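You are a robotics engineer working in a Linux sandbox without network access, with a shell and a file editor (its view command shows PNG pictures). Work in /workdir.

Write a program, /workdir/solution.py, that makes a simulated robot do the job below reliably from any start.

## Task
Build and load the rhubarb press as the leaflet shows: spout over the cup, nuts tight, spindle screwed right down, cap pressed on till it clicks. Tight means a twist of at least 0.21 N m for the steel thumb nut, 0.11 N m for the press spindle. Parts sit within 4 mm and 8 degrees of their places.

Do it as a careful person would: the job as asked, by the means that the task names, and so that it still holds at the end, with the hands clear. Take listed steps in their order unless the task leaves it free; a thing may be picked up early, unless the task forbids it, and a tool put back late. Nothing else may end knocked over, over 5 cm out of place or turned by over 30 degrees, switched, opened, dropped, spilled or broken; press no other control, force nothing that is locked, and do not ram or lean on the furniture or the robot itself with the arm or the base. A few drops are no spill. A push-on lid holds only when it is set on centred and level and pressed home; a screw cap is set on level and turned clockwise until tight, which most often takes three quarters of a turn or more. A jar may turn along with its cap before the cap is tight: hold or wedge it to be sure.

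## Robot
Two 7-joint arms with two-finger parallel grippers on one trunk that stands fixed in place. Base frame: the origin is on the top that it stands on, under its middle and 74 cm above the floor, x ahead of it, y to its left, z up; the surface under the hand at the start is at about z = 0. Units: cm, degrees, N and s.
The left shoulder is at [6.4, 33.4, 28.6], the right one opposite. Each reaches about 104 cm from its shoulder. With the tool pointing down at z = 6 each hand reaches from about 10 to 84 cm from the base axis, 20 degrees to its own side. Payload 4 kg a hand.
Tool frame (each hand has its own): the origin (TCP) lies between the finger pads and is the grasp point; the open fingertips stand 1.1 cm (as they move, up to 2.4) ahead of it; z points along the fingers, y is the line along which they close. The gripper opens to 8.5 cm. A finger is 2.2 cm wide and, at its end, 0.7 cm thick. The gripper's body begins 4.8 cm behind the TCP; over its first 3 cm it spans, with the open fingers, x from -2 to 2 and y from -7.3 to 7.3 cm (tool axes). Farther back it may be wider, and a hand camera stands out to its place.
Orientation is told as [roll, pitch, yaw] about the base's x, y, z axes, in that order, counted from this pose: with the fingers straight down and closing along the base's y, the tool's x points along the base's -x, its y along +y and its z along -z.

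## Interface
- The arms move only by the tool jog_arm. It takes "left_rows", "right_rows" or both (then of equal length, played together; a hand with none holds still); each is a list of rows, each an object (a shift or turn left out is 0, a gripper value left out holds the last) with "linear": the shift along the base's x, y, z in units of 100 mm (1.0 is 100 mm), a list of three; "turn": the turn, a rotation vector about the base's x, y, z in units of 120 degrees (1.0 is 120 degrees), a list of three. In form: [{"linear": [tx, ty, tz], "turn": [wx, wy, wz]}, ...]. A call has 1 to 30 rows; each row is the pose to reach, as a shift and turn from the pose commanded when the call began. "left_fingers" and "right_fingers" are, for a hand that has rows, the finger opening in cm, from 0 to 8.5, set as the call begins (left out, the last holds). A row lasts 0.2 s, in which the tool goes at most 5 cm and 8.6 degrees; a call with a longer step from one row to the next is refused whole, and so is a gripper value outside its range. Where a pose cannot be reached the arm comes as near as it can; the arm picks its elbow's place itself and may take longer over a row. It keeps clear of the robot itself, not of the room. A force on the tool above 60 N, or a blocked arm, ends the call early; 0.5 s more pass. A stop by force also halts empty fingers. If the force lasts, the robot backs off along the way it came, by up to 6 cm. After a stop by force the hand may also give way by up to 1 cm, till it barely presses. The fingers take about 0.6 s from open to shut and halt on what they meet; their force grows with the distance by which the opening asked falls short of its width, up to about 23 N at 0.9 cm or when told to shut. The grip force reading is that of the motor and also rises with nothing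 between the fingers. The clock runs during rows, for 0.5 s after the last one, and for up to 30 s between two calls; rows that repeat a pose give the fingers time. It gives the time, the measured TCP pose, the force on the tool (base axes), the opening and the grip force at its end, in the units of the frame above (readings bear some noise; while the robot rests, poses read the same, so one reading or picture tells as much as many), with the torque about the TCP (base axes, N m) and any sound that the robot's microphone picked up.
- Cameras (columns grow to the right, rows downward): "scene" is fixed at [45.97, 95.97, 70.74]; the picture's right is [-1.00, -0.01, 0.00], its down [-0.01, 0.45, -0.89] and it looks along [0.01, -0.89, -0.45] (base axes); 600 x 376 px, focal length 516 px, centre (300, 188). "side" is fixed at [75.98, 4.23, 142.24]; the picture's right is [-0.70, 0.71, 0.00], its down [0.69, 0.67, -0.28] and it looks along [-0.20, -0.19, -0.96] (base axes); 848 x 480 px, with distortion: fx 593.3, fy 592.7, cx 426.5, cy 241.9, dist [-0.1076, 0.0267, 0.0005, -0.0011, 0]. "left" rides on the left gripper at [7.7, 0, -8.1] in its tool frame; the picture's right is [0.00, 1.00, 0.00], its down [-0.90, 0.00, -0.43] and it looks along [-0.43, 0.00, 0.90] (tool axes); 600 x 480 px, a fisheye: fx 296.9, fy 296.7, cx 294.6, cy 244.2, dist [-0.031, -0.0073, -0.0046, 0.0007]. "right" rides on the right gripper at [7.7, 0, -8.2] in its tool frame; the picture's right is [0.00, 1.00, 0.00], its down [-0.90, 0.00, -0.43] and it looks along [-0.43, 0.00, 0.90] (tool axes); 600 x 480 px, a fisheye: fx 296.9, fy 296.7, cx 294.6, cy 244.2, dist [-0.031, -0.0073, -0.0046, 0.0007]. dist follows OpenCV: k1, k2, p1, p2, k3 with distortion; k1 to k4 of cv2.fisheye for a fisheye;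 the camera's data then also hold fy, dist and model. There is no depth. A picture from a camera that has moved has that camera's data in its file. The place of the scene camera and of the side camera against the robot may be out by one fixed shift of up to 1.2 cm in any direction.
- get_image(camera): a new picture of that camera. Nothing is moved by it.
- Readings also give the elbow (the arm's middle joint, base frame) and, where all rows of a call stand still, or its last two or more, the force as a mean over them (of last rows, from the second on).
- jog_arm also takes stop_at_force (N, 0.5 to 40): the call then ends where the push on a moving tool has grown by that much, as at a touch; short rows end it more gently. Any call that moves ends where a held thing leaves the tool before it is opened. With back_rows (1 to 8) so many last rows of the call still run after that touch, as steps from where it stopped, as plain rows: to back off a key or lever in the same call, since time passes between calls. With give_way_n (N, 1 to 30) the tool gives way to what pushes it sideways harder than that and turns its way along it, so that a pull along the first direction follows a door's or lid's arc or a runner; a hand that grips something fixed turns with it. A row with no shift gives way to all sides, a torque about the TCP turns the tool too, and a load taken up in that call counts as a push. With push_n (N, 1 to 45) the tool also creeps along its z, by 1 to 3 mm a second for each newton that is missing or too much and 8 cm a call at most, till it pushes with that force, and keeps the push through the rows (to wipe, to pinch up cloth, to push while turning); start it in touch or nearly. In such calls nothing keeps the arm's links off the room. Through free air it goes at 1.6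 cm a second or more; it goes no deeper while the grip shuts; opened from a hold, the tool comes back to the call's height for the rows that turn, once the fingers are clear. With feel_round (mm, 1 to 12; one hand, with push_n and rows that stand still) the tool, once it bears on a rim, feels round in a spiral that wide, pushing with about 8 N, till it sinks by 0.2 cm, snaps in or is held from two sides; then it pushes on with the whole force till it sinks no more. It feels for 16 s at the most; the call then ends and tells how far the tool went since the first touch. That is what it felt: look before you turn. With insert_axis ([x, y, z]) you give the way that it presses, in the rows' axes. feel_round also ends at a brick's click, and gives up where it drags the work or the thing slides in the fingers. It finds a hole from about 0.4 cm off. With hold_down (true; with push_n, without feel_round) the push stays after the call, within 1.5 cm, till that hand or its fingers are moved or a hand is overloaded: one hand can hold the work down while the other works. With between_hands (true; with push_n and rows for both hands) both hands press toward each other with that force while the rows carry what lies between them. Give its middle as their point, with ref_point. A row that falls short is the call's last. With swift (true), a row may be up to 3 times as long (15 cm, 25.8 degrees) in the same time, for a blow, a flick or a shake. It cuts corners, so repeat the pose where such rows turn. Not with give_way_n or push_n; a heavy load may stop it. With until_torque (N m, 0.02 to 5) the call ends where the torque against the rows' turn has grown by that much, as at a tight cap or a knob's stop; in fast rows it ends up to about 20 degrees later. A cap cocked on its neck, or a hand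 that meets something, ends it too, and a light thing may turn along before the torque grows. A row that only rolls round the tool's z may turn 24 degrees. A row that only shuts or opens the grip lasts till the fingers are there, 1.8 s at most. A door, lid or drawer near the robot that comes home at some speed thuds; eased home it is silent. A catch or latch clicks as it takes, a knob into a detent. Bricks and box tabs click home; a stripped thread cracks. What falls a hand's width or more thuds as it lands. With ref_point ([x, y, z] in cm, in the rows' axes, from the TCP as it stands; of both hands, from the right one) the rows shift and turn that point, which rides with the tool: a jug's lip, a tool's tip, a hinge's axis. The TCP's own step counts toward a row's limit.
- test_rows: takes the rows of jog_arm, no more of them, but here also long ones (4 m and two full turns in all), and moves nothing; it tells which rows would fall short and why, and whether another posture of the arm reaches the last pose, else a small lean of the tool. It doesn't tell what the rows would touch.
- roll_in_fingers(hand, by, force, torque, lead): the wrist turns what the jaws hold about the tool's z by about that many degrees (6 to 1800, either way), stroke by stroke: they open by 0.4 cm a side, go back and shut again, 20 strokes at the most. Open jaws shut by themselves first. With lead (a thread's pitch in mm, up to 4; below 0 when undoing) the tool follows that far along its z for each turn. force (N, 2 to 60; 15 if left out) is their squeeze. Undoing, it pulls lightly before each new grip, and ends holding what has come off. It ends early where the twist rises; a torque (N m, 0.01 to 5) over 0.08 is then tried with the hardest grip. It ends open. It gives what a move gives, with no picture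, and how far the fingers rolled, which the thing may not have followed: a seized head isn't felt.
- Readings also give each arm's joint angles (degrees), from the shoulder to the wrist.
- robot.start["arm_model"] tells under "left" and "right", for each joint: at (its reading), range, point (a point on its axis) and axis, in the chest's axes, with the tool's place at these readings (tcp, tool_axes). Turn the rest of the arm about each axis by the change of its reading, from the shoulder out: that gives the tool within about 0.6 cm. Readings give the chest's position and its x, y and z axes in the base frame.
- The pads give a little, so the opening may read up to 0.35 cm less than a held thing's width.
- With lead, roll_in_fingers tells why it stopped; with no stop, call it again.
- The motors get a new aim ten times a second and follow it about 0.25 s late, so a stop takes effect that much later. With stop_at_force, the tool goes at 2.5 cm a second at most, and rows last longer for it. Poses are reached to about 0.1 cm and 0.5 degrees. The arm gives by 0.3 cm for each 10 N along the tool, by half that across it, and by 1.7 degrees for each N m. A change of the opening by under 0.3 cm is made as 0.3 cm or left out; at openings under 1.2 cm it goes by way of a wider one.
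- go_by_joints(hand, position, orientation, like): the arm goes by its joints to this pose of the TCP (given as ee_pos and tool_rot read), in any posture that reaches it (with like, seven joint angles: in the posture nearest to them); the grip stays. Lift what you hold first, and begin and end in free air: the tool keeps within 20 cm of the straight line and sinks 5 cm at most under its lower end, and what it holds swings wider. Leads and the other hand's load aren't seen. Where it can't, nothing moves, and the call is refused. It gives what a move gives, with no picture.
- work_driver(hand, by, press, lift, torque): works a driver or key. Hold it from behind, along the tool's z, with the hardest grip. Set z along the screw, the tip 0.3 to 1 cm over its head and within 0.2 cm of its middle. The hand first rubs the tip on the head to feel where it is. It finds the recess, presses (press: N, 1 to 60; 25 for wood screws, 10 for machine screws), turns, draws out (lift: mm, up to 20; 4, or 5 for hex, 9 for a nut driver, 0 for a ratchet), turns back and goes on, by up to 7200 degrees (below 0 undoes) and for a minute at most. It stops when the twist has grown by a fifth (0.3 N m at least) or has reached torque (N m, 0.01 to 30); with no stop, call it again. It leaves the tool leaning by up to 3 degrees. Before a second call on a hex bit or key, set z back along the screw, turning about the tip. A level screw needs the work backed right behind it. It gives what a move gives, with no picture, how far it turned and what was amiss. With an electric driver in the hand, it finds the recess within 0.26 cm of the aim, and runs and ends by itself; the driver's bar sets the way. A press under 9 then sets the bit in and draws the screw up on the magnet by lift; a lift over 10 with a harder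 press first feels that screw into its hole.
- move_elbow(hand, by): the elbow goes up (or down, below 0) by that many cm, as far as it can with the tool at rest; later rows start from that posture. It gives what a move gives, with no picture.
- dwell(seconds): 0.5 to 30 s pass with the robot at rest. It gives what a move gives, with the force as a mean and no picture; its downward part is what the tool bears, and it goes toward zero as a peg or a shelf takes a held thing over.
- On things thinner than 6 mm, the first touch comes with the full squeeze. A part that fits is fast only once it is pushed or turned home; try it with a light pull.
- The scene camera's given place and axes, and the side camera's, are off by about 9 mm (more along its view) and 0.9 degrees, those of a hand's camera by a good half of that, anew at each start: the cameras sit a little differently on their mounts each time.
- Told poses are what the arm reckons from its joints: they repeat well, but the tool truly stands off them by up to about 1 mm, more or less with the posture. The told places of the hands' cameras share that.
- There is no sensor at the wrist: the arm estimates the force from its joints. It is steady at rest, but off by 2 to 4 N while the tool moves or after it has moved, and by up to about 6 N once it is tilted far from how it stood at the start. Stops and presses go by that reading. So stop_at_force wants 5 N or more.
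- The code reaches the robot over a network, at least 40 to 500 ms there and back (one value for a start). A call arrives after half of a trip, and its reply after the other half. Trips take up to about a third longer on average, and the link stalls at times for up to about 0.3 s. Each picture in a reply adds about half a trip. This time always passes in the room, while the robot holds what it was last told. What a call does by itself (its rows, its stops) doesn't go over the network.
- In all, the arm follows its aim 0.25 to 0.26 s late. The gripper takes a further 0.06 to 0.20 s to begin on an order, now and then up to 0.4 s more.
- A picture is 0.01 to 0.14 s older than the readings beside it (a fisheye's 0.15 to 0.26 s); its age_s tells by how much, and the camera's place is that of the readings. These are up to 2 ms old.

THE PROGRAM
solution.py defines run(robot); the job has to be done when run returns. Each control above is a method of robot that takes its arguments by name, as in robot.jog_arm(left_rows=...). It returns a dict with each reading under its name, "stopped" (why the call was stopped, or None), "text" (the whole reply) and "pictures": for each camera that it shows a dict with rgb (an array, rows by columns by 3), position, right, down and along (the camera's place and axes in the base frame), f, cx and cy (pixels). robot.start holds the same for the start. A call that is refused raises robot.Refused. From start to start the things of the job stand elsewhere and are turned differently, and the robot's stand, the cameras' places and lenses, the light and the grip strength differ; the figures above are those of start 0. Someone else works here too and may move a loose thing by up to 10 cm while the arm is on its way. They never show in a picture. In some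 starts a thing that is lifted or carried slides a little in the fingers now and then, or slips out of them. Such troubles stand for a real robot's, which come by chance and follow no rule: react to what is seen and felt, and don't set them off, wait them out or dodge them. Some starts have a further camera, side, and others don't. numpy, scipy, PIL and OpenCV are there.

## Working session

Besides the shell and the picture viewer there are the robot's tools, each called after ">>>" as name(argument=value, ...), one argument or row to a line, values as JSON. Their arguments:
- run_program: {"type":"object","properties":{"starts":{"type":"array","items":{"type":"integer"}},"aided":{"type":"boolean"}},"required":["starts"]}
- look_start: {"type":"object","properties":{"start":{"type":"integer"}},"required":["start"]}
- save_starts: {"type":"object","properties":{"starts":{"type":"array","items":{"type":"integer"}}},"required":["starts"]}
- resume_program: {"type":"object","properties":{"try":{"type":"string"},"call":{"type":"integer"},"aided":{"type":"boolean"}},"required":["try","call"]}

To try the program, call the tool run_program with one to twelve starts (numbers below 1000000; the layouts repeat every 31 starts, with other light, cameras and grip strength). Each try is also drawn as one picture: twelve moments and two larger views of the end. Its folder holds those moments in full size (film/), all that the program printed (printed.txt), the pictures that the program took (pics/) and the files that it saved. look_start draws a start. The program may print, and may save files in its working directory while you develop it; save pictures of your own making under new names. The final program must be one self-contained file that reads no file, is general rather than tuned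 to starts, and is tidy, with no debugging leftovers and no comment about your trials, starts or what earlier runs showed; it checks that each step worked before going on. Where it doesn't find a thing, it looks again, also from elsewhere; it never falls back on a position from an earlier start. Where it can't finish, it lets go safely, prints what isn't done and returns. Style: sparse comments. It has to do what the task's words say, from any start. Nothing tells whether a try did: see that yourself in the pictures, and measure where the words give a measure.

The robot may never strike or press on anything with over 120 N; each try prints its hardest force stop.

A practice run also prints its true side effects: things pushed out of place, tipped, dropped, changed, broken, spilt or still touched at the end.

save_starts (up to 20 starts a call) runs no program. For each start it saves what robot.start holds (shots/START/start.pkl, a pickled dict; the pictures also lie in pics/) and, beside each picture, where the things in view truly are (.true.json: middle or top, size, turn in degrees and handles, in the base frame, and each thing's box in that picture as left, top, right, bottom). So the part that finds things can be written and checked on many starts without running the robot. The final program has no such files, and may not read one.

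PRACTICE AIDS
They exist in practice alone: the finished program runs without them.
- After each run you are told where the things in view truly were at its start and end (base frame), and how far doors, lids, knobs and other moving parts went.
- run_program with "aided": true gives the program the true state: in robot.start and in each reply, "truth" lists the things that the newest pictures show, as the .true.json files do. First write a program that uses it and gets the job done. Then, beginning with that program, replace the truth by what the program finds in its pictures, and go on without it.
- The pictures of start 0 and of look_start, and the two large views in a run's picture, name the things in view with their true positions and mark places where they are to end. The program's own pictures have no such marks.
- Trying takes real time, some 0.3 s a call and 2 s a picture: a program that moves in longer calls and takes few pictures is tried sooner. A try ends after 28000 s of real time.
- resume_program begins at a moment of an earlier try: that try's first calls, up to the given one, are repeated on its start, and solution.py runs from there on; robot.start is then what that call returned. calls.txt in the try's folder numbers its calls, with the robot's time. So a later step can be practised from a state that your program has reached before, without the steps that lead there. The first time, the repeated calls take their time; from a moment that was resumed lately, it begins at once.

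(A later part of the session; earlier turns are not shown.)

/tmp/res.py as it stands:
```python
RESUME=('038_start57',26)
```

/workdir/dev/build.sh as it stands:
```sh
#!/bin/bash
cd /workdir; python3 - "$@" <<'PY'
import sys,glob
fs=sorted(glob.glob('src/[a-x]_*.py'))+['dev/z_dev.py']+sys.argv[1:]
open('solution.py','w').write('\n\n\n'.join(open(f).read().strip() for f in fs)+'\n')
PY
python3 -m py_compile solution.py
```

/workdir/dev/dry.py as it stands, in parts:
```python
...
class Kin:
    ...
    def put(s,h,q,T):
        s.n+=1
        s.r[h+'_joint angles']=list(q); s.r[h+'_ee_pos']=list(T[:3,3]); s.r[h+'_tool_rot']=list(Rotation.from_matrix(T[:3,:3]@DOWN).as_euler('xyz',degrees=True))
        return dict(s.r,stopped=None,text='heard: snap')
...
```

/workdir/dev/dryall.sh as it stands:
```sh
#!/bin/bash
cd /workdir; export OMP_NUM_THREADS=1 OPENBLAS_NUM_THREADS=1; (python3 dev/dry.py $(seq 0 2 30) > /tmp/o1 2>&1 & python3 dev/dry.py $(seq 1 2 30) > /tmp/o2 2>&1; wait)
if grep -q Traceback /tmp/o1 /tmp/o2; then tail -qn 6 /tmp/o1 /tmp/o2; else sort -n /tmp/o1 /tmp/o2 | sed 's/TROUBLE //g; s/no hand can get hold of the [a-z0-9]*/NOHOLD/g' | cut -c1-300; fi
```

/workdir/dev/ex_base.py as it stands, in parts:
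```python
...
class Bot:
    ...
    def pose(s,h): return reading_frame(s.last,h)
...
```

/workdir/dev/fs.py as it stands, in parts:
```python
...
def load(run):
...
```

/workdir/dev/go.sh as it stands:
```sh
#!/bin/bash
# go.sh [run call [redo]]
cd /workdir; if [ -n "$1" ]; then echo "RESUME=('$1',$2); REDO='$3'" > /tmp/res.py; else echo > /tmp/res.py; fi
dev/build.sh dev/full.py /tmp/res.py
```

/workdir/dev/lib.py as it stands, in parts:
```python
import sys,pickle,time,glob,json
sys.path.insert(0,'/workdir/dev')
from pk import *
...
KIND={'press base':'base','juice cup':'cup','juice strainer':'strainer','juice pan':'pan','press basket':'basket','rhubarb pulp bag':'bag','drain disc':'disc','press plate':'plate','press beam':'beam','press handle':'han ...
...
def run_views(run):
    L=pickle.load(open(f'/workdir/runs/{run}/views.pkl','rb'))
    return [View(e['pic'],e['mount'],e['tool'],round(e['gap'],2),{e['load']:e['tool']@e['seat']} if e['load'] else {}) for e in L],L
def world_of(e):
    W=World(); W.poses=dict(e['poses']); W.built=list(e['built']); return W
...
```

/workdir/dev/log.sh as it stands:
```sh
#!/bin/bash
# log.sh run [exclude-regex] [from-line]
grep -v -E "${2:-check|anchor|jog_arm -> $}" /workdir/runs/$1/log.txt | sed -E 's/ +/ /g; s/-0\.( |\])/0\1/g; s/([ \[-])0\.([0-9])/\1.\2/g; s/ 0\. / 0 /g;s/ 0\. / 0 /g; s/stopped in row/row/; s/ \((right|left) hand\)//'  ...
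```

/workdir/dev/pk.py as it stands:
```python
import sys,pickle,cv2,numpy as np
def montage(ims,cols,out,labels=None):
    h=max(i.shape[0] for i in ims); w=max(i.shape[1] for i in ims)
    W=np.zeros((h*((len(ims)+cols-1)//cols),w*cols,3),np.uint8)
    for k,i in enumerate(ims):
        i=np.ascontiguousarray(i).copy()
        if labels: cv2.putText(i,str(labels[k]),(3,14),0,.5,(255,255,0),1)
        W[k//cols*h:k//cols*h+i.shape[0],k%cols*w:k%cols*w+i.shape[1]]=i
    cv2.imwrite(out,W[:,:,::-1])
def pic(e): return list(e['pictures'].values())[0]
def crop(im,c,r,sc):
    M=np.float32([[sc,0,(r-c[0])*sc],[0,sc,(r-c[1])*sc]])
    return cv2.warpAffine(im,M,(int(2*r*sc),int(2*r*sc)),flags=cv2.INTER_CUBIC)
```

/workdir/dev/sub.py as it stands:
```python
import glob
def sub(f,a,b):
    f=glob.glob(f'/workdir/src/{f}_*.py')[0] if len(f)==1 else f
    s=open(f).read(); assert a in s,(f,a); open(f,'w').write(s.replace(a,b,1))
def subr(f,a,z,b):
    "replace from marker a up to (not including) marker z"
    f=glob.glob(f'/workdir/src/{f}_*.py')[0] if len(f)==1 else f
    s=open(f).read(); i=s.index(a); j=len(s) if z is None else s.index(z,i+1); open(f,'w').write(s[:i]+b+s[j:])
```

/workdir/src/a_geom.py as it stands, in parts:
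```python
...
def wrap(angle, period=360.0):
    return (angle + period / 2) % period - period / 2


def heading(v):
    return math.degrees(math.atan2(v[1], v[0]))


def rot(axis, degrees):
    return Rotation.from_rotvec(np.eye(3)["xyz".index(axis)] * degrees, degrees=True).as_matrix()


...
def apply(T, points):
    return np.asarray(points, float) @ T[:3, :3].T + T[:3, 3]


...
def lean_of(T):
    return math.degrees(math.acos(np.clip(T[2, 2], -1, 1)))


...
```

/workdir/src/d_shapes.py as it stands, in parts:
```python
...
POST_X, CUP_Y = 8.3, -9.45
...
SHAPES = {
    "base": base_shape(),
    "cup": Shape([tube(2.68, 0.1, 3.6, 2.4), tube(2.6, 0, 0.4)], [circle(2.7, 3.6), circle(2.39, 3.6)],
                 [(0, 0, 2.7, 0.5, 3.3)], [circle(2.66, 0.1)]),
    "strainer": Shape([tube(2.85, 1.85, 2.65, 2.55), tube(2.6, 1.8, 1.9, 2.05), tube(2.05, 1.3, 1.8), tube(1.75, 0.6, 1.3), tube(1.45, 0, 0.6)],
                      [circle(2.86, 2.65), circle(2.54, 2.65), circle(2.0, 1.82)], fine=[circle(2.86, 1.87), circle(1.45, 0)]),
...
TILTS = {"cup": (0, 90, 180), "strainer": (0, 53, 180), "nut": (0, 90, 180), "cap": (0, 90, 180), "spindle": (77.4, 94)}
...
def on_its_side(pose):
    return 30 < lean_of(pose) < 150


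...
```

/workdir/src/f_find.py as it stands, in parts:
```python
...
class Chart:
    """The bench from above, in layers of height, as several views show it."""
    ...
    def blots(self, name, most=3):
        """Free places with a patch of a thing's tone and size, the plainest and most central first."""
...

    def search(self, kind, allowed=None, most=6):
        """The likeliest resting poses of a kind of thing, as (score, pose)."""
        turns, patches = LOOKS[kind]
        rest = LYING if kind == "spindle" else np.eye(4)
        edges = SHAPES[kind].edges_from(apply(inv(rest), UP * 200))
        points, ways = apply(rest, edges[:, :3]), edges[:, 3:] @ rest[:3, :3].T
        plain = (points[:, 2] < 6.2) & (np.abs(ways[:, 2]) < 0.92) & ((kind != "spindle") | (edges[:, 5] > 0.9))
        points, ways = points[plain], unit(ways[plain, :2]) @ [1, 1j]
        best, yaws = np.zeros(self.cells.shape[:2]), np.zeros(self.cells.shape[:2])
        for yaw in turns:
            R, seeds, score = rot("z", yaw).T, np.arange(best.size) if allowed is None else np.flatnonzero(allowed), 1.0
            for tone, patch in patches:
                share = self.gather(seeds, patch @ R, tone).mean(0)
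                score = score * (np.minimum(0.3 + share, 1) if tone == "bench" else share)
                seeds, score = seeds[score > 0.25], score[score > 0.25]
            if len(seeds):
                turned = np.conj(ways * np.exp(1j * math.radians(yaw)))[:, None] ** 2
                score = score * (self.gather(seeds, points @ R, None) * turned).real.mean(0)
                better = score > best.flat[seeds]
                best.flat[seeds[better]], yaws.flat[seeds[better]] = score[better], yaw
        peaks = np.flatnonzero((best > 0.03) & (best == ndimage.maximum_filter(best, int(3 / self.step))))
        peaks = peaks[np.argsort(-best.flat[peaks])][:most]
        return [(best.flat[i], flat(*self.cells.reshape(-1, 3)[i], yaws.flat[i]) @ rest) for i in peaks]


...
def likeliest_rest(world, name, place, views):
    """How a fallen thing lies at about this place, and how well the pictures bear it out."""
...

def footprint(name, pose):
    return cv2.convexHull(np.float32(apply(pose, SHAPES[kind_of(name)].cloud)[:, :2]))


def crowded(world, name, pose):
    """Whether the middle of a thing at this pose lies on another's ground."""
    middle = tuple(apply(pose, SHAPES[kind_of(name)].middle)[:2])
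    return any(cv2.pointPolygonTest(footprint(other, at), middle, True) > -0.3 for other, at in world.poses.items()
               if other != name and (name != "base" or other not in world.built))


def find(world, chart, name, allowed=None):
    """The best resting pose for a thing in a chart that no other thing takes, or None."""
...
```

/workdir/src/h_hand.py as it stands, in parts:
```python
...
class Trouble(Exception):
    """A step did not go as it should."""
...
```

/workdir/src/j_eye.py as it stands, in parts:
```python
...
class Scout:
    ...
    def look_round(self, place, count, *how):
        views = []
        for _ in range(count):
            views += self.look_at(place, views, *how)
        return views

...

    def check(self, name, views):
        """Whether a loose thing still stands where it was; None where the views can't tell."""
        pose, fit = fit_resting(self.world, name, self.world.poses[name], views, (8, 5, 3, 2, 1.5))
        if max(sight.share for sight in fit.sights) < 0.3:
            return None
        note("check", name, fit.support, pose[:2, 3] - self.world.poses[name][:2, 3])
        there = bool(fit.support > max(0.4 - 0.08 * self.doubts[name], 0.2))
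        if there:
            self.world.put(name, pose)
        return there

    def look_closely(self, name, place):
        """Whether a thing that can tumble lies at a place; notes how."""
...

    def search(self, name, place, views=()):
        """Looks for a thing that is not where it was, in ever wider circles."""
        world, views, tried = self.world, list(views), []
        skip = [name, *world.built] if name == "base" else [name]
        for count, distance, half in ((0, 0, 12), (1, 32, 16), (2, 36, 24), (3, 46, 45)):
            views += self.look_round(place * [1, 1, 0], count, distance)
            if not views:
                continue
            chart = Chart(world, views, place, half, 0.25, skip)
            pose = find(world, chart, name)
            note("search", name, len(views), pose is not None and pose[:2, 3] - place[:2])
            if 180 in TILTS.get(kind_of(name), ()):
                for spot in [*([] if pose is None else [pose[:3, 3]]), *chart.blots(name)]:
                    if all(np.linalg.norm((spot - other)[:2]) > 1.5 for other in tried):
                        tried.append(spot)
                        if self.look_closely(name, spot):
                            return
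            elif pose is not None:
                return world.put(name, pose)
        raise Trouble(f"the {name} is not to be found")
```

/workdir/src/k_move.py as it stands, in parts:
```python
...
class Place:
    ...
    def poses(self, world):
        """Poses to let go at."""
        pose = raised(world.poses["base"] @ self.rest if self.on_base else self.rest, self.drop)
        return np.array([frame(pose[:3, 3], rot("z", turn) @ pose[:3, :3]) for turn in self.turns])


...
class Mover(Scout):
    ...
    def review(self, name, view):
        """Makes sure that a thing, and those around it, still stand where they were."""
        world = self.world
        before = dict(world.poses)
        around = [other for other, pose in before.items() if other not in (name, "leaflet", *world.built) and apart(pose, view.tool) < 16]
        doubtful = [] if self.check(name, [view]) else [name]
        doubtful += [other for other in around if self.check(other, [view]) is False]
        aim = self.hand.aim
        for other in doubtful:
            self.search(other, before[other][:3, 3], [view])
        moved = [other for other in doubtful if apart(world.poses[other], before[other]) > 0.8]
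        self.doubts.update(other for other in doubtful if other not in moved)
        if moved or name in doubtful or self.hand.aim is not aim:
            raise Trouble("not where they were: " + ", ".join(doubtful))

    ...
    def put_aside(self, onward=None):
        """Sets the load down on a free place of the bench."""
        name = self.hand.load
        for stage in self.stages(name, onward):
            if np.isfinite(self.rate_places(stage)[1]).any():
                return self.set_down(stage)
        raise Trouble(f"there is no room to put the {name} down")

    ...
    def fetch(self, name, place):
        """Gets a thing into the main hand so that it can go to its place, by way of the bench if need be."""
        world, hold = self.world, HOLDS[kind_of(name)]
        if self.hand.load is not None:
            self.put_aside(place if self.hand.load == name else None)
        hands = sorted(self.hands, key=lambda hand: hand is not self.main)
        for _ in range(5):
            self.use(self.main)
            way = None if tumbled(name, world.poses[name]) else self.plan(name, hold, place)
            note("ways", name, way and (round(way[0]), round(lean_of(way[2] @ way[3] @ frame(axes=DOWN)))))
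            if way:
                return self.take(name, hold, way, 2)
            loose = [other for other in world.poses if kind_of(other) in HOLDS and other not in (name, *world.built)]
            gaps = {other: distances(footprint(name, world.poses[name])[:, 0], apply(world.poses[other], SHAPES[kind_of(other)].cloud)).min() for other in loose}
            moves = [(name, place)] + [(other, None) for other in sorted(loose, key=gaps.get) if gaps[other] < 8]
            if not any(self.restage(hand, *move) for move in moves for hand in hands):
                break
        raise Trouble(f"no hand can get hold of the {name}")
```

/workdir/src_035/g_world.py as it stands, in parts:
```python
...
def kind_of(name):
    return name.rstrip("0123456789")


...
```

View /workdir/pics/m1.png

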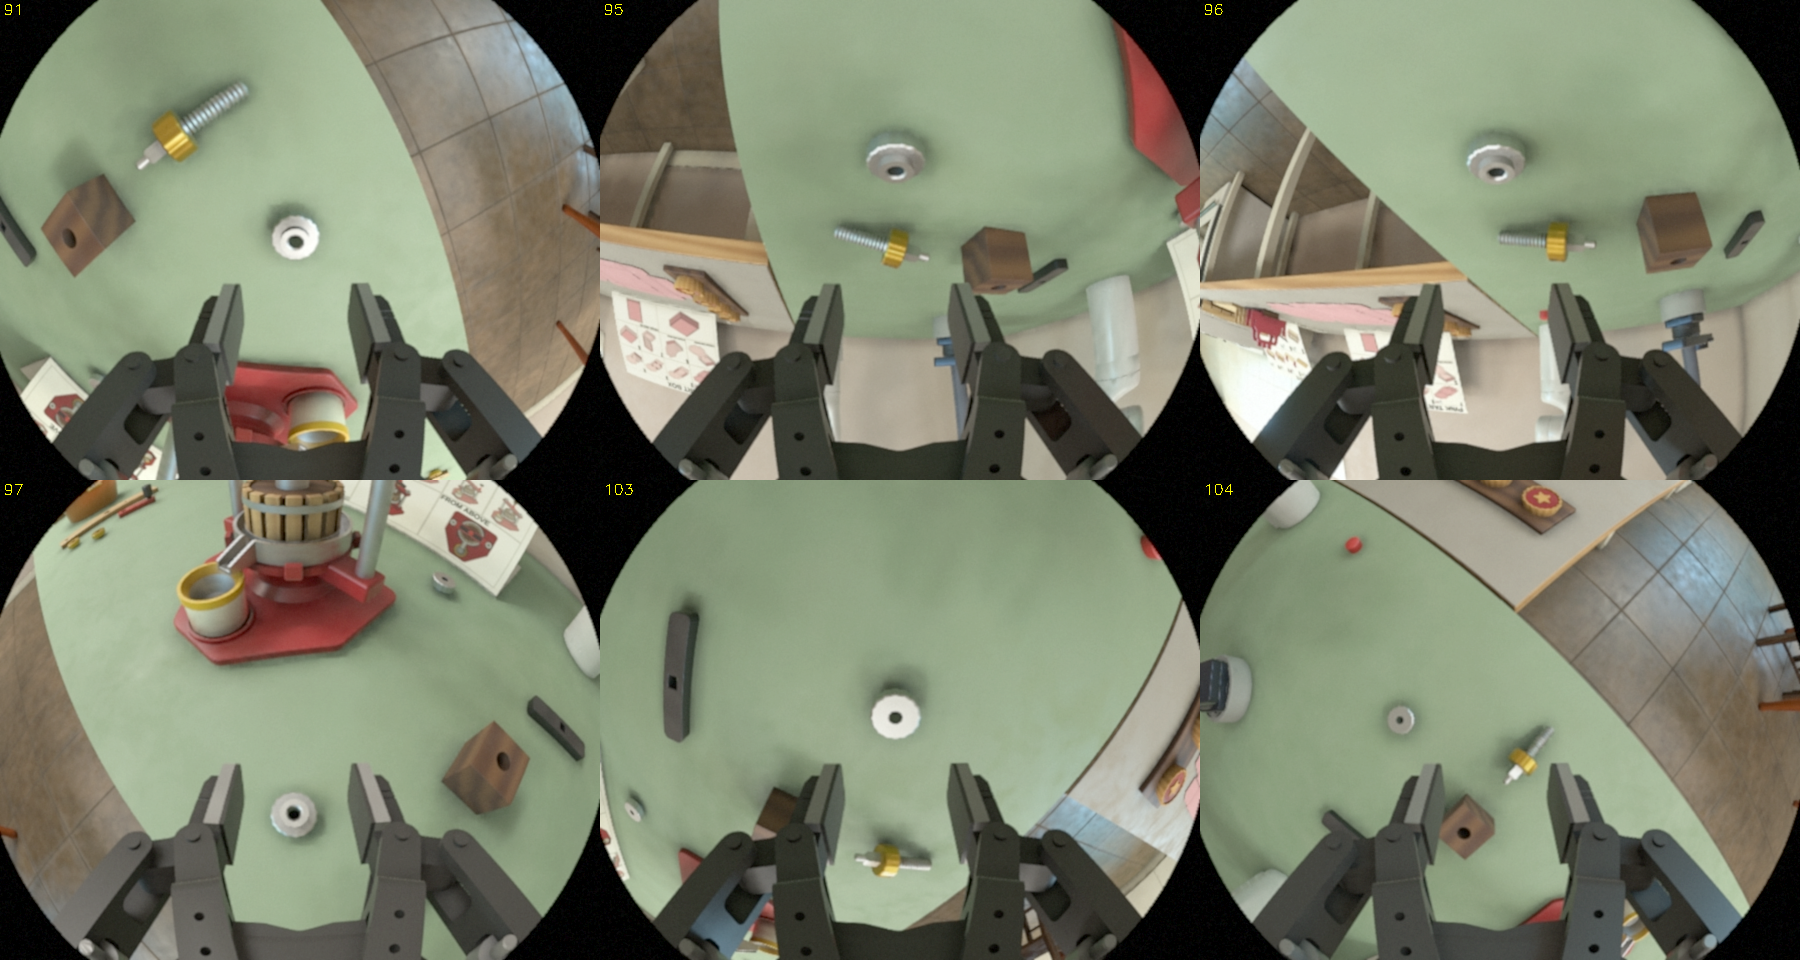

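```bash
cd /workdir; cat > /tmp/e.py <<'E'
import sys; sys.path.insert(0,'/workdir/dev')
from sub import *
sub('j','''    def check(self, name, views):''','''    def check(self, name, views, least):''')
sub('j','''fit.support > max(0.4 - 0.08 * self.doubts[name], 0.2))''','''fit.support > max(least - 0.08 * self.doubts[name], 0.2))''')
sub('k','''self.check(name, [view]) else''','''self.check(name, [view], 0.4) else''')
sub('k','''self.check(other, [view]) is False''','''self.check(other, [view], 0.3) is False''')
sub('j','''            if 180 in TILTS.get(kind_of(name), ()):
                for spot in [*([] if pose is None else [pose[:3, 3]]), *chart.blots(name)]:
''','''            in_holder = name == "spindle" and pose is not None and not on_its_side(pose)
            if kind_of(name) in TILTS and not in_holder:
                for spot in [*([] if pose is None else [middle_of(name, pose)]), *chart.blots(name)]:
''')
sub('f','''    middle = tuple(apply(pose, SHAPES[kind_of(name)].middle)[:2])
''','''    middle = tuple(middle_of(name, pose)[:2])
''')
sub('f','''def footprint(name, pose):''','''def middle_of(name, pose):
    return apply(pose, SHAPES[kind_of(name)].middle)


def footprint(name, pose):''')
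sub('k','''            self.search(other, before[other][:3, 3], [view])''','''            self.search(other, middle_of(other, before[other]), [view])''')
sub('k','''        if self.hand.load is not None:
            self.put_aside(place if self.hand.load == name else None)
''','''        held = self.hand.load
        if held is not None:
            self.put_aside(place if held == name else None)
            self.search(held, middle_of(held, world.poses[held]))
''')
E
python3 /tmp/e.py; cat > /tmp/a.py <<'E'
exec(open('/workdir/dev/lib.py').read())
def note(*a,**k): print(*a)
V,L=run_views('046_start57')
W=world_of(L[93]); p=W.poses.pop('spindle'); m=apply(p,SHAPES['spindle'].middle)
for idx in ([91,92,93],[94,95,103],[90]):
  for off in ([0,0,0],[1,.5,0]):
    t=time.time(); pose,s=likeliest_rest(W,'spindle',m+off,[V[i] for i in idx]); print(idx,middle_of('spindle',pose),heading(pose[:3,2]),lean_of(pose),s,time.time()-t)
E
python3 /tmp/a.py
```

```text
rests spindle 0.5261364251917648 {77.4: 58, 94: 10} 10 [46.62 -6.18  0.53]
[91, 92, 93] [44.07 -8.83  1.36] -133.88712464734235 77.4 0.5261364251917648 7.995043992996216
rests spindle 0.4610637756019873 {77.4: 37, 94: -10} -6 [46.32 -5.94  0.53]
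[91, 92, 93] [43.95 -8.75  1.36] -130.09195088649153 77.4 0.4610637756019873 8.036491870880127
rests spindle 0.511902775917268 {77.4: 61, 94: -12} -28 [46.53 -6.12  0.53]
[94, 95, 103] [44.08 -8.87  1.36] -131.7163104005202 77.4 0.511902775917268 8.25735068321228
rests spindle 0.4557255659475967 {77.4: 40, 94: -11} -27 [45.93 -5.7   0.53]
[94, 95, 103] [43.77 -8.68  1.36] -125.90966512054949 77.4 0.4557255659475967 7.906239032745361
rests spindle 0.49275244564879644 {77.4: 23, 94: 9} 12 [46.64 -6.25  0.53]
[90] [44.05 -8.87  1.36] -134.6591109945501 77.4 0.49275244564879644 2.2170157432556152
rests spindle 0.3657807221453106 {77.4: 4, 94: 2} 2 [45.77 -5.55  0.53]
[90] [43.62 -8.54  1.36] -125.6611022437901 77.4 0.3657807221453106 2.0690441131591797
```

```bash
cd /workdir; cat > /tmp/e.py <<'E'
import sys; sys.path.insert(0,'/workdir/dev')
from sub import *
subr('j','    def search(self',None,'''    def search(self, name, place, views=()):
        """Looks for a thing that is not where it was, in ever wider circles."""
        world, views, tried, pose = self.world, list(views), [], None
        skip = [name, *world.built] if name == "base" else [name]
        for count, distance, half in ((0, 0, 12), (1, 32, 16), (2, 36, 24), (3, 46, 45)):
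            views += self.look_round(place * [1, 1, 0], count, distance)
            if not views:
                continue
            chart = Chart(world, views, place, half, 0.25, skip)
            pose = find(world, chart, name)
            note("search", name, len(views), pose is not None and middle_of(name, pose)[:2] - place[:2])
            in_holder = name == "spindle" and pose is not None and not on_its_side(pose)
            if pose is not None and (in_holder or kind_of(name) not in TILTS):
                break
            for spot in [*([] if pose is None else [middle_of(name, pose)]), *chart.blots(name)] if kind_of(name) in TILTS else ():
                if all(np.linalg.norm((spot - other)[:2]) > 1.5 for other in tried):
                    tried.append(spot)
                    if self.look_closely(name, spot):
                        return
        if pose is None:
            raise Trouble(f"the {name} is not to be found")
        world.put(name, pose)
''')
E
python3 /tmp/e.py; dev/dryall.sh; dev/go.sh
```

```text
0 r d38 9s | handle>r0.7
1 r d46 7s | 
2 r d48 8s | nut2>r1.05
3 r d53 7s | 
4 l d41 11s | spindle>l4.8; cap>l0.9
5 r d46 8s | 
6 r d37 6s | 
7 r d39 8s | spindle>r6.8; handle>r0.7
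8 r d40 12s | beam>r1.0; spindle>r6.8
9 r d51 7s | 
10 r d46 8s | 
11 r d43 8s | 
12 r d31 9s | nut2>r1.05; spindle>r6.8
13 r d46 7s | 
14 l d41 7s | 
15 r d41 8s | 
16 r d46 9s | spindle>r6.8
17 r d48 7s | 
18 r d44 8s | spindle>r6.8
19 r d43 8s | 
20 r d46 9s | 
21 r d43 10s | nut2>r1.05; spindle>r6.8
22 r d44 9s | 
23 r d38 8s | 
24 r d21 8s | nut1>r1.05; nut2>r1.05
25 r d43 8s | 
26 r d46 8s | 
27 r d43 11s | spindle>r3.85; handle>l0.7
28 r d36 34s | beam>l1.0; nut2>r1.05
29 r d43 7s | 
30 r d54 9s | 
```

>>> run_program(
  starts=[62,66,70,74,89,90],
  aided=true,
)

```text
start 62: the program ran to its end; ended at 1320 s after 438 calls; force stops 0; side effects: none; picture: runs/048_start62/film.png
truly, at the start (base frame, cm): press base middle [46.7, -28.9, 9.2], turned 135.0 degrees; juice cup middle [55.0, -15.1, 1.8], turned 80.0 degrees; juice strainer middle [38.6, 0.1, 1.3], turned 140.0 degrees; juice pan middle [68.7, -35.0, 1.1], turned -137.0 degrees; press basket middle [81.2, -41.6, 2.9], turned 146.0 degrees; rhubarb pulp bag middle [61.4, -44.9, 0.9], turned 146.0 degrees; drain disc middle [63.4, -65.4, 0.5], turned 34.0 degrees; rhubarb pulp bag middle [34.0, -38.9, 0.9], turned 35.0 degrees; press plate middle [51.6, -50.0, 1.4], turned -123.0 degrees; press beam middle [19.4, 2.7, 0.9], turned 26.0 degrees; press handle middle [20.8, -26.4, 0.7], turned -55.0 degrees; steel thumb nut middle [31.0, -16.7, 0.8], turned -29.0 degrees; steel thumb nut middle [29.1, -23.1, 0.8], turned -8.0 degrees; press spindle middle [40.4, -12.4, 1.4], turned 99.0 degrees; spindle cap middle [34.7, 5.6, 0.9], turned 128.0 degrees; rhubarb press leaflet middle [28.1, -53.8, 13.3], turned 135.0 degrees
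truly, at the end (base frame, cm): press base middle [46.7, -28.9, 9.2], turned 135.0 degrees; juice cup middle [51.1, -24.7, 2.8], turned 110.0 degrees; juice strainer middle [51.1, -24.7, 4.1], turned 125.0 degrees; juice pan middle [45.2, -30.4, 6.7], turned 134.0 degrees; press basket middle [44.3, -31.3, 8.9], turned -157.0 degrees; rhubarb pulp bag middle [44.3, -31.4, 9.6], turned 135.0 degrees; drain disc middle [44.3, -31.3, 8.2], turned 122.0 degrees; rhubarb pulp bag middle [44.3, -31.4, 6.9], turned 45.0 degrees; press plate middle [44.4, -31.4, 11.9], turned -78.0 degrees; press beam middle [44.3, -31.4, 16.7], turned -45.0 degrees; press handle middle [44.3, -31.4, 19.7], turned -94.0 degrees; steel thumb nut middle [50.1, -37.3, 18.4], turned -36.0 degrees; steel thumb nut middle [38.4, -25.5, 18.4], turned -5.0 degrees; press spindle middle [44.3, -31.4, 17.4], turned 85.0 degrees; spindle cap middle [44.3, -31.4, 21.2], turned 38.0 degrees
the press is built and loaded

start 66: the program ran to its end; ended at 1518 s after 491 calls; force stops 0; side effects: none; picture: runs/048_start66/film.png
truly, at the start (base frame, cm): press base middle [42.8, 47.0, 9.2], turned -135.0 degrees; juice cup middle [21.1, 39.4, 1.8], turned 98.0 degrees; juice strainer middle [26.6, 55.2, 1.3], turned -120.0 degrees; juice pan middle [54.8, 62.8, 1.1], turned -61.0 degrees; press basket middle [59.3, 84.1, 2.9], turned -35.0 degrees; rhubarb pulp bag middle [61.4, 44.1, 0.9], turned -10.0 degrees; drain disc middle [72.4, 53.5, 0.5], turned 57.0 degrees; rhubarb pulp bag middle [43.1, 71.4, 0.9], turned 109.0 degrees; press plate middle [70.6, 73.2, 1.4], turned 155.0 degrees; press beam middle [17.0, 12.7, 0.9], turned -91.0 degrees; press handle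 middle [38.2, 19.0, 0.7], turned 33.0 degrees; steel thumb nut middle [30.7, 36.4, 0.8], turned -103.0 degrees; steel thumb nut middle [34.5, 31.9, 0.8], turned -45.0 degrees; press spindle middle [28.1, 30.2, 1.5], turned 75.0 degrees; spindle cap middle [14.8, 29.9, 0.9], turned 29.0 degrees; spindle holder middle [29.2, 25.2, 2.3], turned -115.0 degrees
truly, at the end (base frame, cm): press base middle [42.8, 47.0, 9.2], turned -135.0 degrees; juice cup middle [38.6, 51.0, 2.8], turned 38.0 degrees; juice strainer middle [38.7, 51.1, 4.1], turned -120.0 degrees; juice pan middle [44.3, 45.4, 6.7], turned -130.0 degrees; press basket middle [45.3, 44.5, 8.9], turned -113.0 degrees; rhubarb pulp bag middle [45.3, 44.5, 9.6], turned -45.0 degrees; drain disc middle [45.3, 44.5, 8.2], turned 106.0 degrees; rhubarb pulp bag middle [45.2, 44.5, 6.9], turned 45.0 degrees; press plate middle [45.4, 44.5, 11.9], turned 80.0 degrees; press beam middle [45.2, 44.5, 16.7], turned 44.0 degrees; press handle middle [45.3, 44.5, 19.7], turned 42.0 degrees; steel thumb nut middle [39.4, 38.7, 18.4], turned 14.0 degrees; steel thumb nut middle [51.1, 50.4, 18.4], turned -31.0 degrees; press spindle middle [45.2, 44.5, 17.4], turned -49.0 degrees; spindle cap middle [45.2, 44.5, 21.2], turned -14.0 degrees
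beam: the beam slipped out of the fingers
nut1: the nut1 slipped out of the fingers
the press is built and loaded

start 70: the program ran to its end; ended at 1601 s after 591 calls; force stops 0; side effects: none; picture: runs/048_start70/film.png
truly, at the start (base frame, cm): press base middle [48.4, -29.0, 9.2], turned 137.0 degrees; juice cup middle [52.8, -11.4, 1.8], turned 17.0 degrees; juice strainer middle [37.8, -1.9, 1.3], turned 28.0 degrees; juice pan middle [67.9, -34.8, 1.1], turned 138.0 degrees; press basket middle [69.1, -59.9, 2.9], turned 49.0 degrees; rhubarb pulp bag middle [62.6, -18.9, 0.9], turned -76.0 degrees; drain disc middle [37.0, -41.8, 0.5], turned -27.0 degrees; rhubarb pulp bag middle [62.2, -50.1, 0.9], turned -57.0 degrees; press plate middle [53.7, -57.4, 1.4], turned -9.0 degrees; press beam middle [12.4, -15.5, 0.9], turned 150.0 degrees; press handle middle [25.8, -0.4, 0.7], turned 51.0 degrees; steel thumb nut middle [41.8, -14.7, 0.8], turned 127.0 degrees; steel thumb nut middle [34.8, -19.3, 0.8], turned 156.0 degrees; press spindle middle [32.2, -8.6, 1.4], turned 49.0 degrees; spindle cap middle [46.4, -7.9, 0.9], turned 80.0 degrees; rhubarb press leaflet middle [26.4, -59.1, 13.3], turned 129.0 degrees
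truly, at the end (base frame, cm): press base middle [48.4, -29.0, 9.2], turned 137.0 degrees; juice cup middle [52.5, -24.7, 2.8], turned 5.0 degrees; juice strainer middle [52.6, -24.7, 4.1], turned -14.0 degrees; juice pan middle [47.0, -30.5, 6.7], turned 138.0 degrees; press basket middle [46.0, -31.5, 8.9], turned 115.0 degrees; rhubarb pulp bag middle [46.0, -31.5, 9.6], turned -133.0 degrees; drain disc middle [46.1, -31.5, 8.2], turned -32.0 degrees; rhubarb pulp bag middle [46.1, -31.5, 6.9], turned -43.0 degrees; press plate middle [46.1, -31.5, 11.9], turned 24.0 degrees; press beam middle [46.0, -31.5, 16.7], turned 137.0 degrees; press handle middle [46.1, -31.5, 19.7], turned -20.0 degrees; steel thumb nut middle [40.0, -25.9, 18.4], turned -132.0 degrees; steel thumb nut middle [52.1, -37.2, 18.4], turned -1.0 degrees; press spindle middle [46.0, -31.5, 17.4], turned 70.0 degrees; spindle cap middle [46.0, -31.5, 21.2], turned 42.0 degrees
plate: the plate slipped out of the fingers
nut1: the nut1 slipped out of the fingers
nut1: the nut1 slipped out of the fingers
nut1: the nut1 slipped out of the fingers
nut1: the nut1 slipped out of the fingers
nut2: the thread of the nut2 has not caught
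spindle: not where they were: spindle
the press is built and loaded

start 74: the program ran to its end; ended at 1622 s after 544 calls; force stops 0; side effects: none; picture: runs/048_start74/film.png
truly, at the start (base frame, cm): press base middle [33.0, -53.5, 9.2], turned 90.0 degrees; juice cup middle [47.1, -36.3, 1.8], turned 135.0 degrees; juice strainer middle [14.9, -20.8, 1.3], turned 98.0 degrees; juice pan middle [43.9, -73.2, 1.1], turned -70.0 degrees; press basket middle [49.9, -92.7, 2.9], turned 68.0 degrees; rhubarb pulp bag middle [16.9, -45.5, 0.9], turned -59.0 degrees; drain disc middle [18.8, -94.0, 0.5], turned 173.0 degrees; rhubarb pulp bag middle [27.4, -74.9, 0.9], turned 72.0 degrees; press plate middle [16.9, -79.6, 1.4], turned -30.0 degrees; press beam middle [39.1, -6.8, 0.9], turned 115.0 degrees; press handle middle [17.2, -65.0, 0.7], turned 133.0 degrees; steel thumb nut middle [46.4, -49.8, 0.8], turned 149.0 degrees; steel thumb nut middle [20.0, -29.4, 0.8], turned 7.0 degrees; press spindle middle [30.9, -26.0, 1.4], turned 92.0 degrees; spindle cap middle [37.7, -37.1, 0.9], turned 27.0 degrees; rhubarb press leaflet middle [0.3, -62.1, 13.3], turned 88.0 degrees
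truly, at the end (base frame, cm): press base middle [33.0, -53.5, 9.2], turned 90.0 degrees; juice cup middle [39.0, -53.7, 2.8], turned -177.0 degrees; juice strainer middle [39.0, -53.8, 4.1], turned 97.0 degrees; juice pan middle [30.8, -53.6, 6.7], turned 90.0 degrees; press basket middle [29.6, -53.7, 8.9], turned 139.0 degrees; rhubarb pulp bag middle [29.5, -53.5, 6.9], turned -90.0 degrees; drain disc middle [29.5, -53.5, 8.2], turned -155.0 degrees; rhubarb pulp bag middle [29.3, -53.5, 9.6], turned 179.0 degrees; press plate middle [29.6, -53.7, 11.9], turned 4.0 degrees; press beam middle [29.6, -53.5, 16.7], turned 90.0 degrees; press handle middle [29.6, -53.5, 19.7], turned -112.0 degrees; steel thumb nut middle [29.5, -45.2, 18.4], turned 178.0 degrees; steel thumb nut middle [29.5, -61.8, 18.4], turned -34.0 degrees; press spindle middle [29.6, -53.5, 17.4], turned 68.0 degrees; spindle cap middle [29.6, -53.5, 21.2], turned 27.0 degrees
bag2: the fingers got no proper hold of the bag2
bag2: not where they were: bag2
nut1: the nut1 slipped out of the fingers
nut2: the nut2 slipped out of the fingers
nut2: the nut2 slipped out of the fingers
the press is built and loaded

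start 89: the program ran to its end; ended at 1476 s after 450 calls; force stops 0; side effects: none; picture: runs/048_start89/film.png
truly, at the start (base frame, cm): press base middle [51.2, -37.1, 9.2], turned 42.0 degrees; juice cup middle [59.7, -18.2, 1.8], turned -97.0 degrees; juice strainer middle [30.3, 0.6, 1.3], turned -95.0 degrees; juice pan middle [77.4, -43.3, 1.1], turned 141.0 degrees; press basket middle [90.7, -49.6, 2.9], turned 135.0 degrees; rhubarb pulp bag middle [65.5, -50.0, 0.9], turned 164.0 degrees; drain disc middle [72.1, -74.6, 0.5], turned 51.0 degrees; rhubarb pulp bag middle [67.7, -62.1, 0.9], turned 14.0 degrees; press plate middle [58.5, -56.3, 1.4], turned -40.0 degrees; press beam middle [25.0, -9.3, 0.9], turned 144.0 degrees; press handle middle [18.9, -23.5, 0.7], turned -55.0 degrees; steel thumb nut middle [49.4, -15.5, 0.8], turned 131.0 degrees; steel thumb nut middle [41.9, -25.7, 0.8], turned 65.0 degrees; press spindle middle [40.3, -12.7, 1.4], turned 98.0 degrees; spindle cap middle [45.5, -1.1, 0.9], turned 120.0 degrees; rhubarb press leaflet middle [38.0, -60.8, 13.3], turned 140.0 degrees
truly, at the end (base frame, cm): press base middle [51.2, -37.1, 9.2], turned 42.0 degrees; juice cup middle [55.3, -41.4, 2.8], turned -145.0 degrees; juice strainer middle [55.3, -41.4, 4.1], turned 143.0 degrees; juice pan middle [49.7, -35.4, 6.7], turned 43.0 degrees; press basket middle [48.9, -34.4, 8.9], turned 153.0 degrees; rhubarb pulp bag middle [48.8, -34.4, 6.9], turned -138.0 degrees; drain disc middle [48.8, -34.4, 8.2], turned 48.0 degrees; rhubarb pulp bag middle [48.6, -34.5, 9.6], turned 41.0 degrees; press plate middle [48.9, -34.5, 11.9], turned 2.0 degrees; press beam middle [48.9, -34.4, 16.7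], turned 43.0 degrees; press handle middle [48.9, -34.5, 19.7], turned -101.0 degrees; steel thumb nut middle [42.7, -40.1, 18.4], turned 59.0 degrees; steel thumb nut middle [55.0, -28.9, 18.4], turned 9.0 degrees; press spindle middle [48.9, -34.4, 17.4], turned 169.0 degrees; spindle cap middle [48.9, -34.4, 21.2], turned 146.0 degrees
the press is built and loaded

start 90: the program ran to its end; ended at 1488 s after 531 calls; force stops 0; side effects: none; picture: runs/048_start90/film.png
truly, at the start (base frame, cm): press base middle [44.3, -33.4, 9.2], turned 44.0 degrees; juice cup middle [43.2, -7.1, 1.8], turned -134.0 degrees; juice strainer middle [61.1, -22.6, 1.3], turned 86.0 degrees; juice pan middle [69.9, -34.8, 1.1], turned 117.0 degrees; press basket middle [85.5, -41.8, 2.9], turned -100.0 degrees; rhubarb pulp bag middle [66.8, -59.5, 0.9], turned 129.0 degrees; drain disc middle [75.8, -51.1, 0.5], turned -140.0 degrees; rhubarb pulp bag middle [59.5, -43.3, 0.9], turned -31.0 degrees; press plate middle [53.5, -58.0, 1.4], turned -30.0 degrees; press beam middle [6.2, -17.0, 0.9], turned -31.0 degrees; press handle middle [28.5, -20.8, 0.7], turned -135.0 degrees; steel thumb nut middle [41.3, -14.4, 0.8], turned 22.0 degrees; steel thumb nut middle [20.4, -18.3, 0.8], turned -157.0 degrees; press spindle middle [26.2, -4.4, 1.4], turned 137.0 degrees; spindle cap middle [29.7, 2.8, 0.9], turned 153.0 degrees; rhubarb press leaflet middle [24.1, -56.4, 13.3], turned 139.0 degrees
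truly, at the end (base frame, cm): press base middle [44.3, -33.4, 9.2], turned 44.0 degrees; juice cup middle [48.5, -37.8, 2.8], turned -90.0 degrees; juice strainer middle [48.5, -37.8, 4.1], turned 86.0 degrees; juice pan middle [42.7, -31.8, 6.7], turned 44.0 degrees; press basket middle [41.8, -30.9, 8.9], turned -7.0 degrees; rhubarb pulp bag middle [41.7, -30.8, 9.6], turned 134.0 degrees; drain disc middle [41.8, -31.0, 8.2], turned -79.0 degrees; rhubarb pulp bag middle [41.8, -30.9, 6.9], turned -46.0 degrees; press plate middle [41.8, -30.8, 11.9], turned -15.0 degrees; press beam middle [41.9, -30.9, 16.7], turned -135.0 degrees; press handle middle [41.9, -30.9, 19.7], turned -139.0 degrees; steel thumb nut middle [47.9, -25.1, 18.4], turned 73.0 degrees; steel thumb nut middle [35.9, -36.7, 18.4], turned 75.0 degrees; press spindle middle [41.9, -30.9, 17.4], turned 130.0 degrees; spindle cap middle [41.9, -30.9, 21.2], turned 152.0 degrees
basket: the basket does not sit right
basket: the basket is not to be found
basket: the basket is not to be found
the press is built and loaded
```

```bash
cd /workdir; cat > dev/final.py <<'E'
# final.py NNN : true offsets (mm) of the parts as last seen, in aided runs
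exec(open('/workdir/dev/lib.py').read())
Z=dict(cup=2.8,strainer=4.1,pan=6.7,basket=8.9,disc=8.25,plate=11.9,beam=16.7,nut=18.4,spindle=17.4,handle=19.7,cap=21.2)
def report(things):
    b=[t for t in things if t['name']=='press base'][0]; R=rot('z',b['yaw']); o=np.array(b['centre'])+R@[0,3.5,-9.2]; out=[]
    for t in things:
        k=KIND.get(t['name'])
        if k in(None,'base','leaflet'): continue
        c=R.T@(np.array(t['centre'])-o)
        goal={'cup':(0,CUP_Y),'strainer':(0,CUP_Y),'pan':(0,-1.35),'nut':(math.copysign(POST_X,c[0]),0)}.get(k,(0,0))
        z=Z.get(k,6.9 if c[2]<8 else 9.6); d=np.linalg.norm(c-[*goal,z])*10
        a=wrap(t['yaw']-b['yaw'],{'pan':360,'beam':180,'bag':90}.get(k,1e-9))
        out.append((d,abs(a),k))
    return ' '.join(f'{k}:{d:.1f}mm'+(f'/{a:.0f}d' if a>2.5 else '') for d,a,k in out if d>2.2 or a>2.5)+f' | n={len(out)} max {max(o[0] for o in out):.1f}'
for n in sys.argv[1:]:
  for d in sorted(glob.glob(f'/workdir/runs/{n}*')):
    L=pickle.load(open(d+'/views.pkl','rb')); last={}
    for e in L:
        g={}
        for t in e['truth'] or (): g.setdefault(t['name'],[]).append(t)
        for k,v in g.items():
            if len(v)>=len(last.get(k,[])): last[k]=v
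    print(d[-12:],report([t for v in last.values() for t in v]))
E
python3 dev/final.py 048; dev/log.sh 048_start70 'anchor|jog_arm -> $|check' | cut -c1-150 | awk '/MARK beam/{p=1} /MARK nut2/{p=0} p' | grep -v -E 'roll_in|rolled'
```

```text
/048_start62  | n=14 max 1.9
/048_start66 pan:0.8mm/5d | n=14 max 2.1
/048_start70  | n=14 max 1.5
/048_start74 strainer:3.0mm basket:2.2mm plate:2.2mm | n=14 max 3.0
/048_start89 bag:2.6mm | n=14 max 2.6
/048_start90  | n=14 max 1.9
[250|p61] MARK beam 350 s
[250|p61] ways nut1 (2, 0)
[258|p62] gripped nut1 2.96 [ 1.2 .2 -.5]
[259|p63]#58 seat nut1 .57 [-.09 .01 0 0 -.01 0 ]
[261|p63] go_by_joints -> heard: thud | stopped: the held thing left the tool; the commanded pose is now the measured one
[261|p63] TROUBLE nut1 the nut1 slipped out of the fingers
[265|p64] search nut1 1 [3.64 4.15]
[271|p67]#59 rests nut1 .57 {0: 34, 90: 11, 180: 75} 34 [ 46.51 -10.19 1.6 ]
[271|p67] ways nut1 None
[271|p67] stage right nut1 1.05 [39.33 -1.54] 53.42 40.00
[277|p68] gripped nut1 2.75 [ 2.9 -1.8 .3]
[278|p69]#60 seat nut1 .57 [-.03 -.03 -.01 0 -.01 0 ]
[282|p70]#61 load nut1 .53 -.02 .58 False
[284|p70] jog_arm -> row 10: force
[284|p70] lowered .04 [ 1.7 -.2 -.1]
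[286|p70] ways nut1 None
[286|p70] stage right nut1 1.05 [25.13 13.46] 36.47 40.00
[295|p71] gripped nut1 2.81 [ 3.3 .3 -.4]
[296|p72]#62 seat nut1 .64 [ .17 -.02 .01 0 0 0 ]
[302|p73]#63 load nut1 .75 -.16 .75 False
[304|p73] jog_arm -> row 6: force
[304|p73] lowered .30 [ 1.2 -1.9 1.7]
[306|p73] ways nut1 (3, 0)
[312|p74] gripped nut1 2.96 [ .7 -.9 -1. ]
[313|p75]#64 seat nut1 .58 [-.02 -.04 0 0 -.01 0 ]
[315|p75] go_by_joints -> stopped: the held thing left the tool; the commanded pose is now the measured one
[315|p75] TROUBLE nut1 the nut1 slipped out of the fingers
[319|p76] search nut1 1 [-5.69 .53]
[325|p79]#65 rests nut1 .54 {0: 25, 90: 5, 180: 74} 25 [19.45 14.03 1.6 ]
[325|p79] ways nut1 None
[325|p79] stage right nut1 1.05 [27.33 13.46] 45.70 40.00
[331|p80] gripped nut1 2.96 [ 1.2 -3.4 -.7]
[332|p81]#66 seat nut1 .51 [ .12 .02 .02 -.01 -.01 0 ]
[334|p81] go_by_joints -> stopped: the held thing left the tool; the commanded pose is now the measured one
[334|p81] TROUBLE nut1 the nut1 slipped out of the fingers
[338|p82] search nut1 1 [-.1 .06]
[344|p85]#67 rests nut1 .55 {0: 18, 90: 4, 180: 78} 18 [19.45 14.07 1.6 ]
[344|p85] ways nut1 None
[344|p85] stage right nut1 1.05 [36.33 1.46] 50.24 50.00
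[350|p86] gripped nut1 2.96 [ 2.4 -3.2 -.4]
[351|p87]#68 seat nut1 .46 [ .08 .01 0 -.01 0 0 ]
[353|p87] go_by_joints -> stopped: the held thing left the tool; the commanded pose is now the measured one
[353|p87] TROUBLE nut1 the nut1 slipped out of the fingers
[357|p88] search nut1 1 [-2.8 .88]
[363|p91]#69 rests nut1 .62 {0: 83, 90: -6, 180: 8} 8 [14.93 11.87 0 ]
[363|p91] ways nut1 (7, 0)
[369|p92] gripped nut1 2.99 [ 1.4 -1.7 .1]
[370|p93]#70 seat nut1 .60 [ .03 .03 0 0 -.01 0 ]
[373|p94]#71 load nut1 .59 -.06 .64 False
[376|p95]#73 load nut1 .58 -.02 .64 False
[379|p95] jog_arm -> row 10: force
[379|p95] lowered .06 [ 2.8 -3.1 -1.9]
[381|p95] jog_arm -> row 7: force
[405|p99]#75 measure nut1 .62 [ 8.22 -.02 17.63] 30.00
[405|p99] MARK nut1 702 s
[405|p99] ways nut2 (6, 0)
[413|p100] gripped nut2 2.96 [ .9 -1.1 -.7]
[414|p101]#76 seat nut2 .59 [-.04 -.04 0 0 0 0 ]
[419|p102]#77 load nut2 .53 -.00 .66 False
[422|p103]#79 load nut2 .58 .02 .62 False
[425|p103] jog_arm -> row 9: force
[425|p103] lowered .02 [ .2 -.3 -.8]
[427|p103] TROUBLE nut2 the thread of the nut2 has not caught
[430|p104]#80 load nut2 .52 -.24 .62 False
[433|p105]#82 load nut2 .46 -.01 .65 [-.13 .01 .21 .04 1.92 0 ]
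[436|p105] jog_arm -> row 10: force
[436|p105] lowered -.02 [ 2.2 -.9 .7]
[438|p105] jog_arm -> row 8: force
[462|p109]#84 measure nut2 .62 [-8.25 -.02 17.64] -.00
```

```bash
cd /workdir; for d in runs/0[2-4]*_start*; do [ -f $d/log.txt ] || continue; n=$(grep -c "slipped out" $d/log.txt); [ $n -gt 0 ] && echo "$(basename $d) grips $(grep -c gripped $d/log.txt): $(grep -B3 'slipped out' $d/log.txt | grep -E 'left the tool|slipped out' | sed -E 's/.*\] (go_by_joints|jog_arm).*/\1/; s/.*the ([a-z0-9]+) slipped.*/\1;/' | tr '\n' ' ')"; done; echo; for r in 048_start66 048_start70 048_start74; do echo $r; grep -E " load " runs/$r/log.txt | awk '{if ($5+0>0.3 || $5+0<-0.3 || $7!="False") print}' | cut -c1-110; done
```

```text
023_start14 grips 2: go_by_joints spindle; 
034_start56 grips 17: go_by_joints pan; jog_arm beam; jog_arm beam; 
034_start58 grips 12: jog_arm nut1; 
035_start35 grips 13: go_by_joints nut2; jog_arm nut2; 
035_start58 grips 2: jog_arm strainer; 
048_start66 grips 19: jog_arm beam; go_by_joints nut1; 
048_start70 grips 23: jog_arm plate; go_by_joints nut1; go_by_joints nut1; go_by_joints nut1; go_by_joints nut1; 
048_start74 grips 22: jog_arm nut1; go_by_joints nut2; go_by_joints nut2; 

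048_start66
[225|p57]#51 load beam 0.59 -0.05 0.82 [-0.1   0.06  0.01  0.04 -0.03 -0.01]
[371|p87]#73 load spindle 0.43 -0.11 0.63 [-0.09  0.08  0.08  0.02 -1.09  0.03]
048_start70
[433|p105]#82 load nut2 0.46 -0.01 0.65 [-0.13  0.01  0.21  0.04  1.92 -0.  ]
048_start74
[61|p20]#8 load strainer 0.56 -0.00 0.74 [ 0.13  0.03 -0.08 -0.83  0.08  0.  ]
[188|p48]#40 load bag2 0.56 0.02 0.75 [-0.1  -0.02  0.09 -0.07  0.31  0.2 ]
[205|p52]#44 load plate 0.51 0.24 0.69 [-0.08 -0.07  0.42  0.12  0.99  0.  ]
[361|p88]#70 load nut2 0.78 -0.35 0.79 False
```

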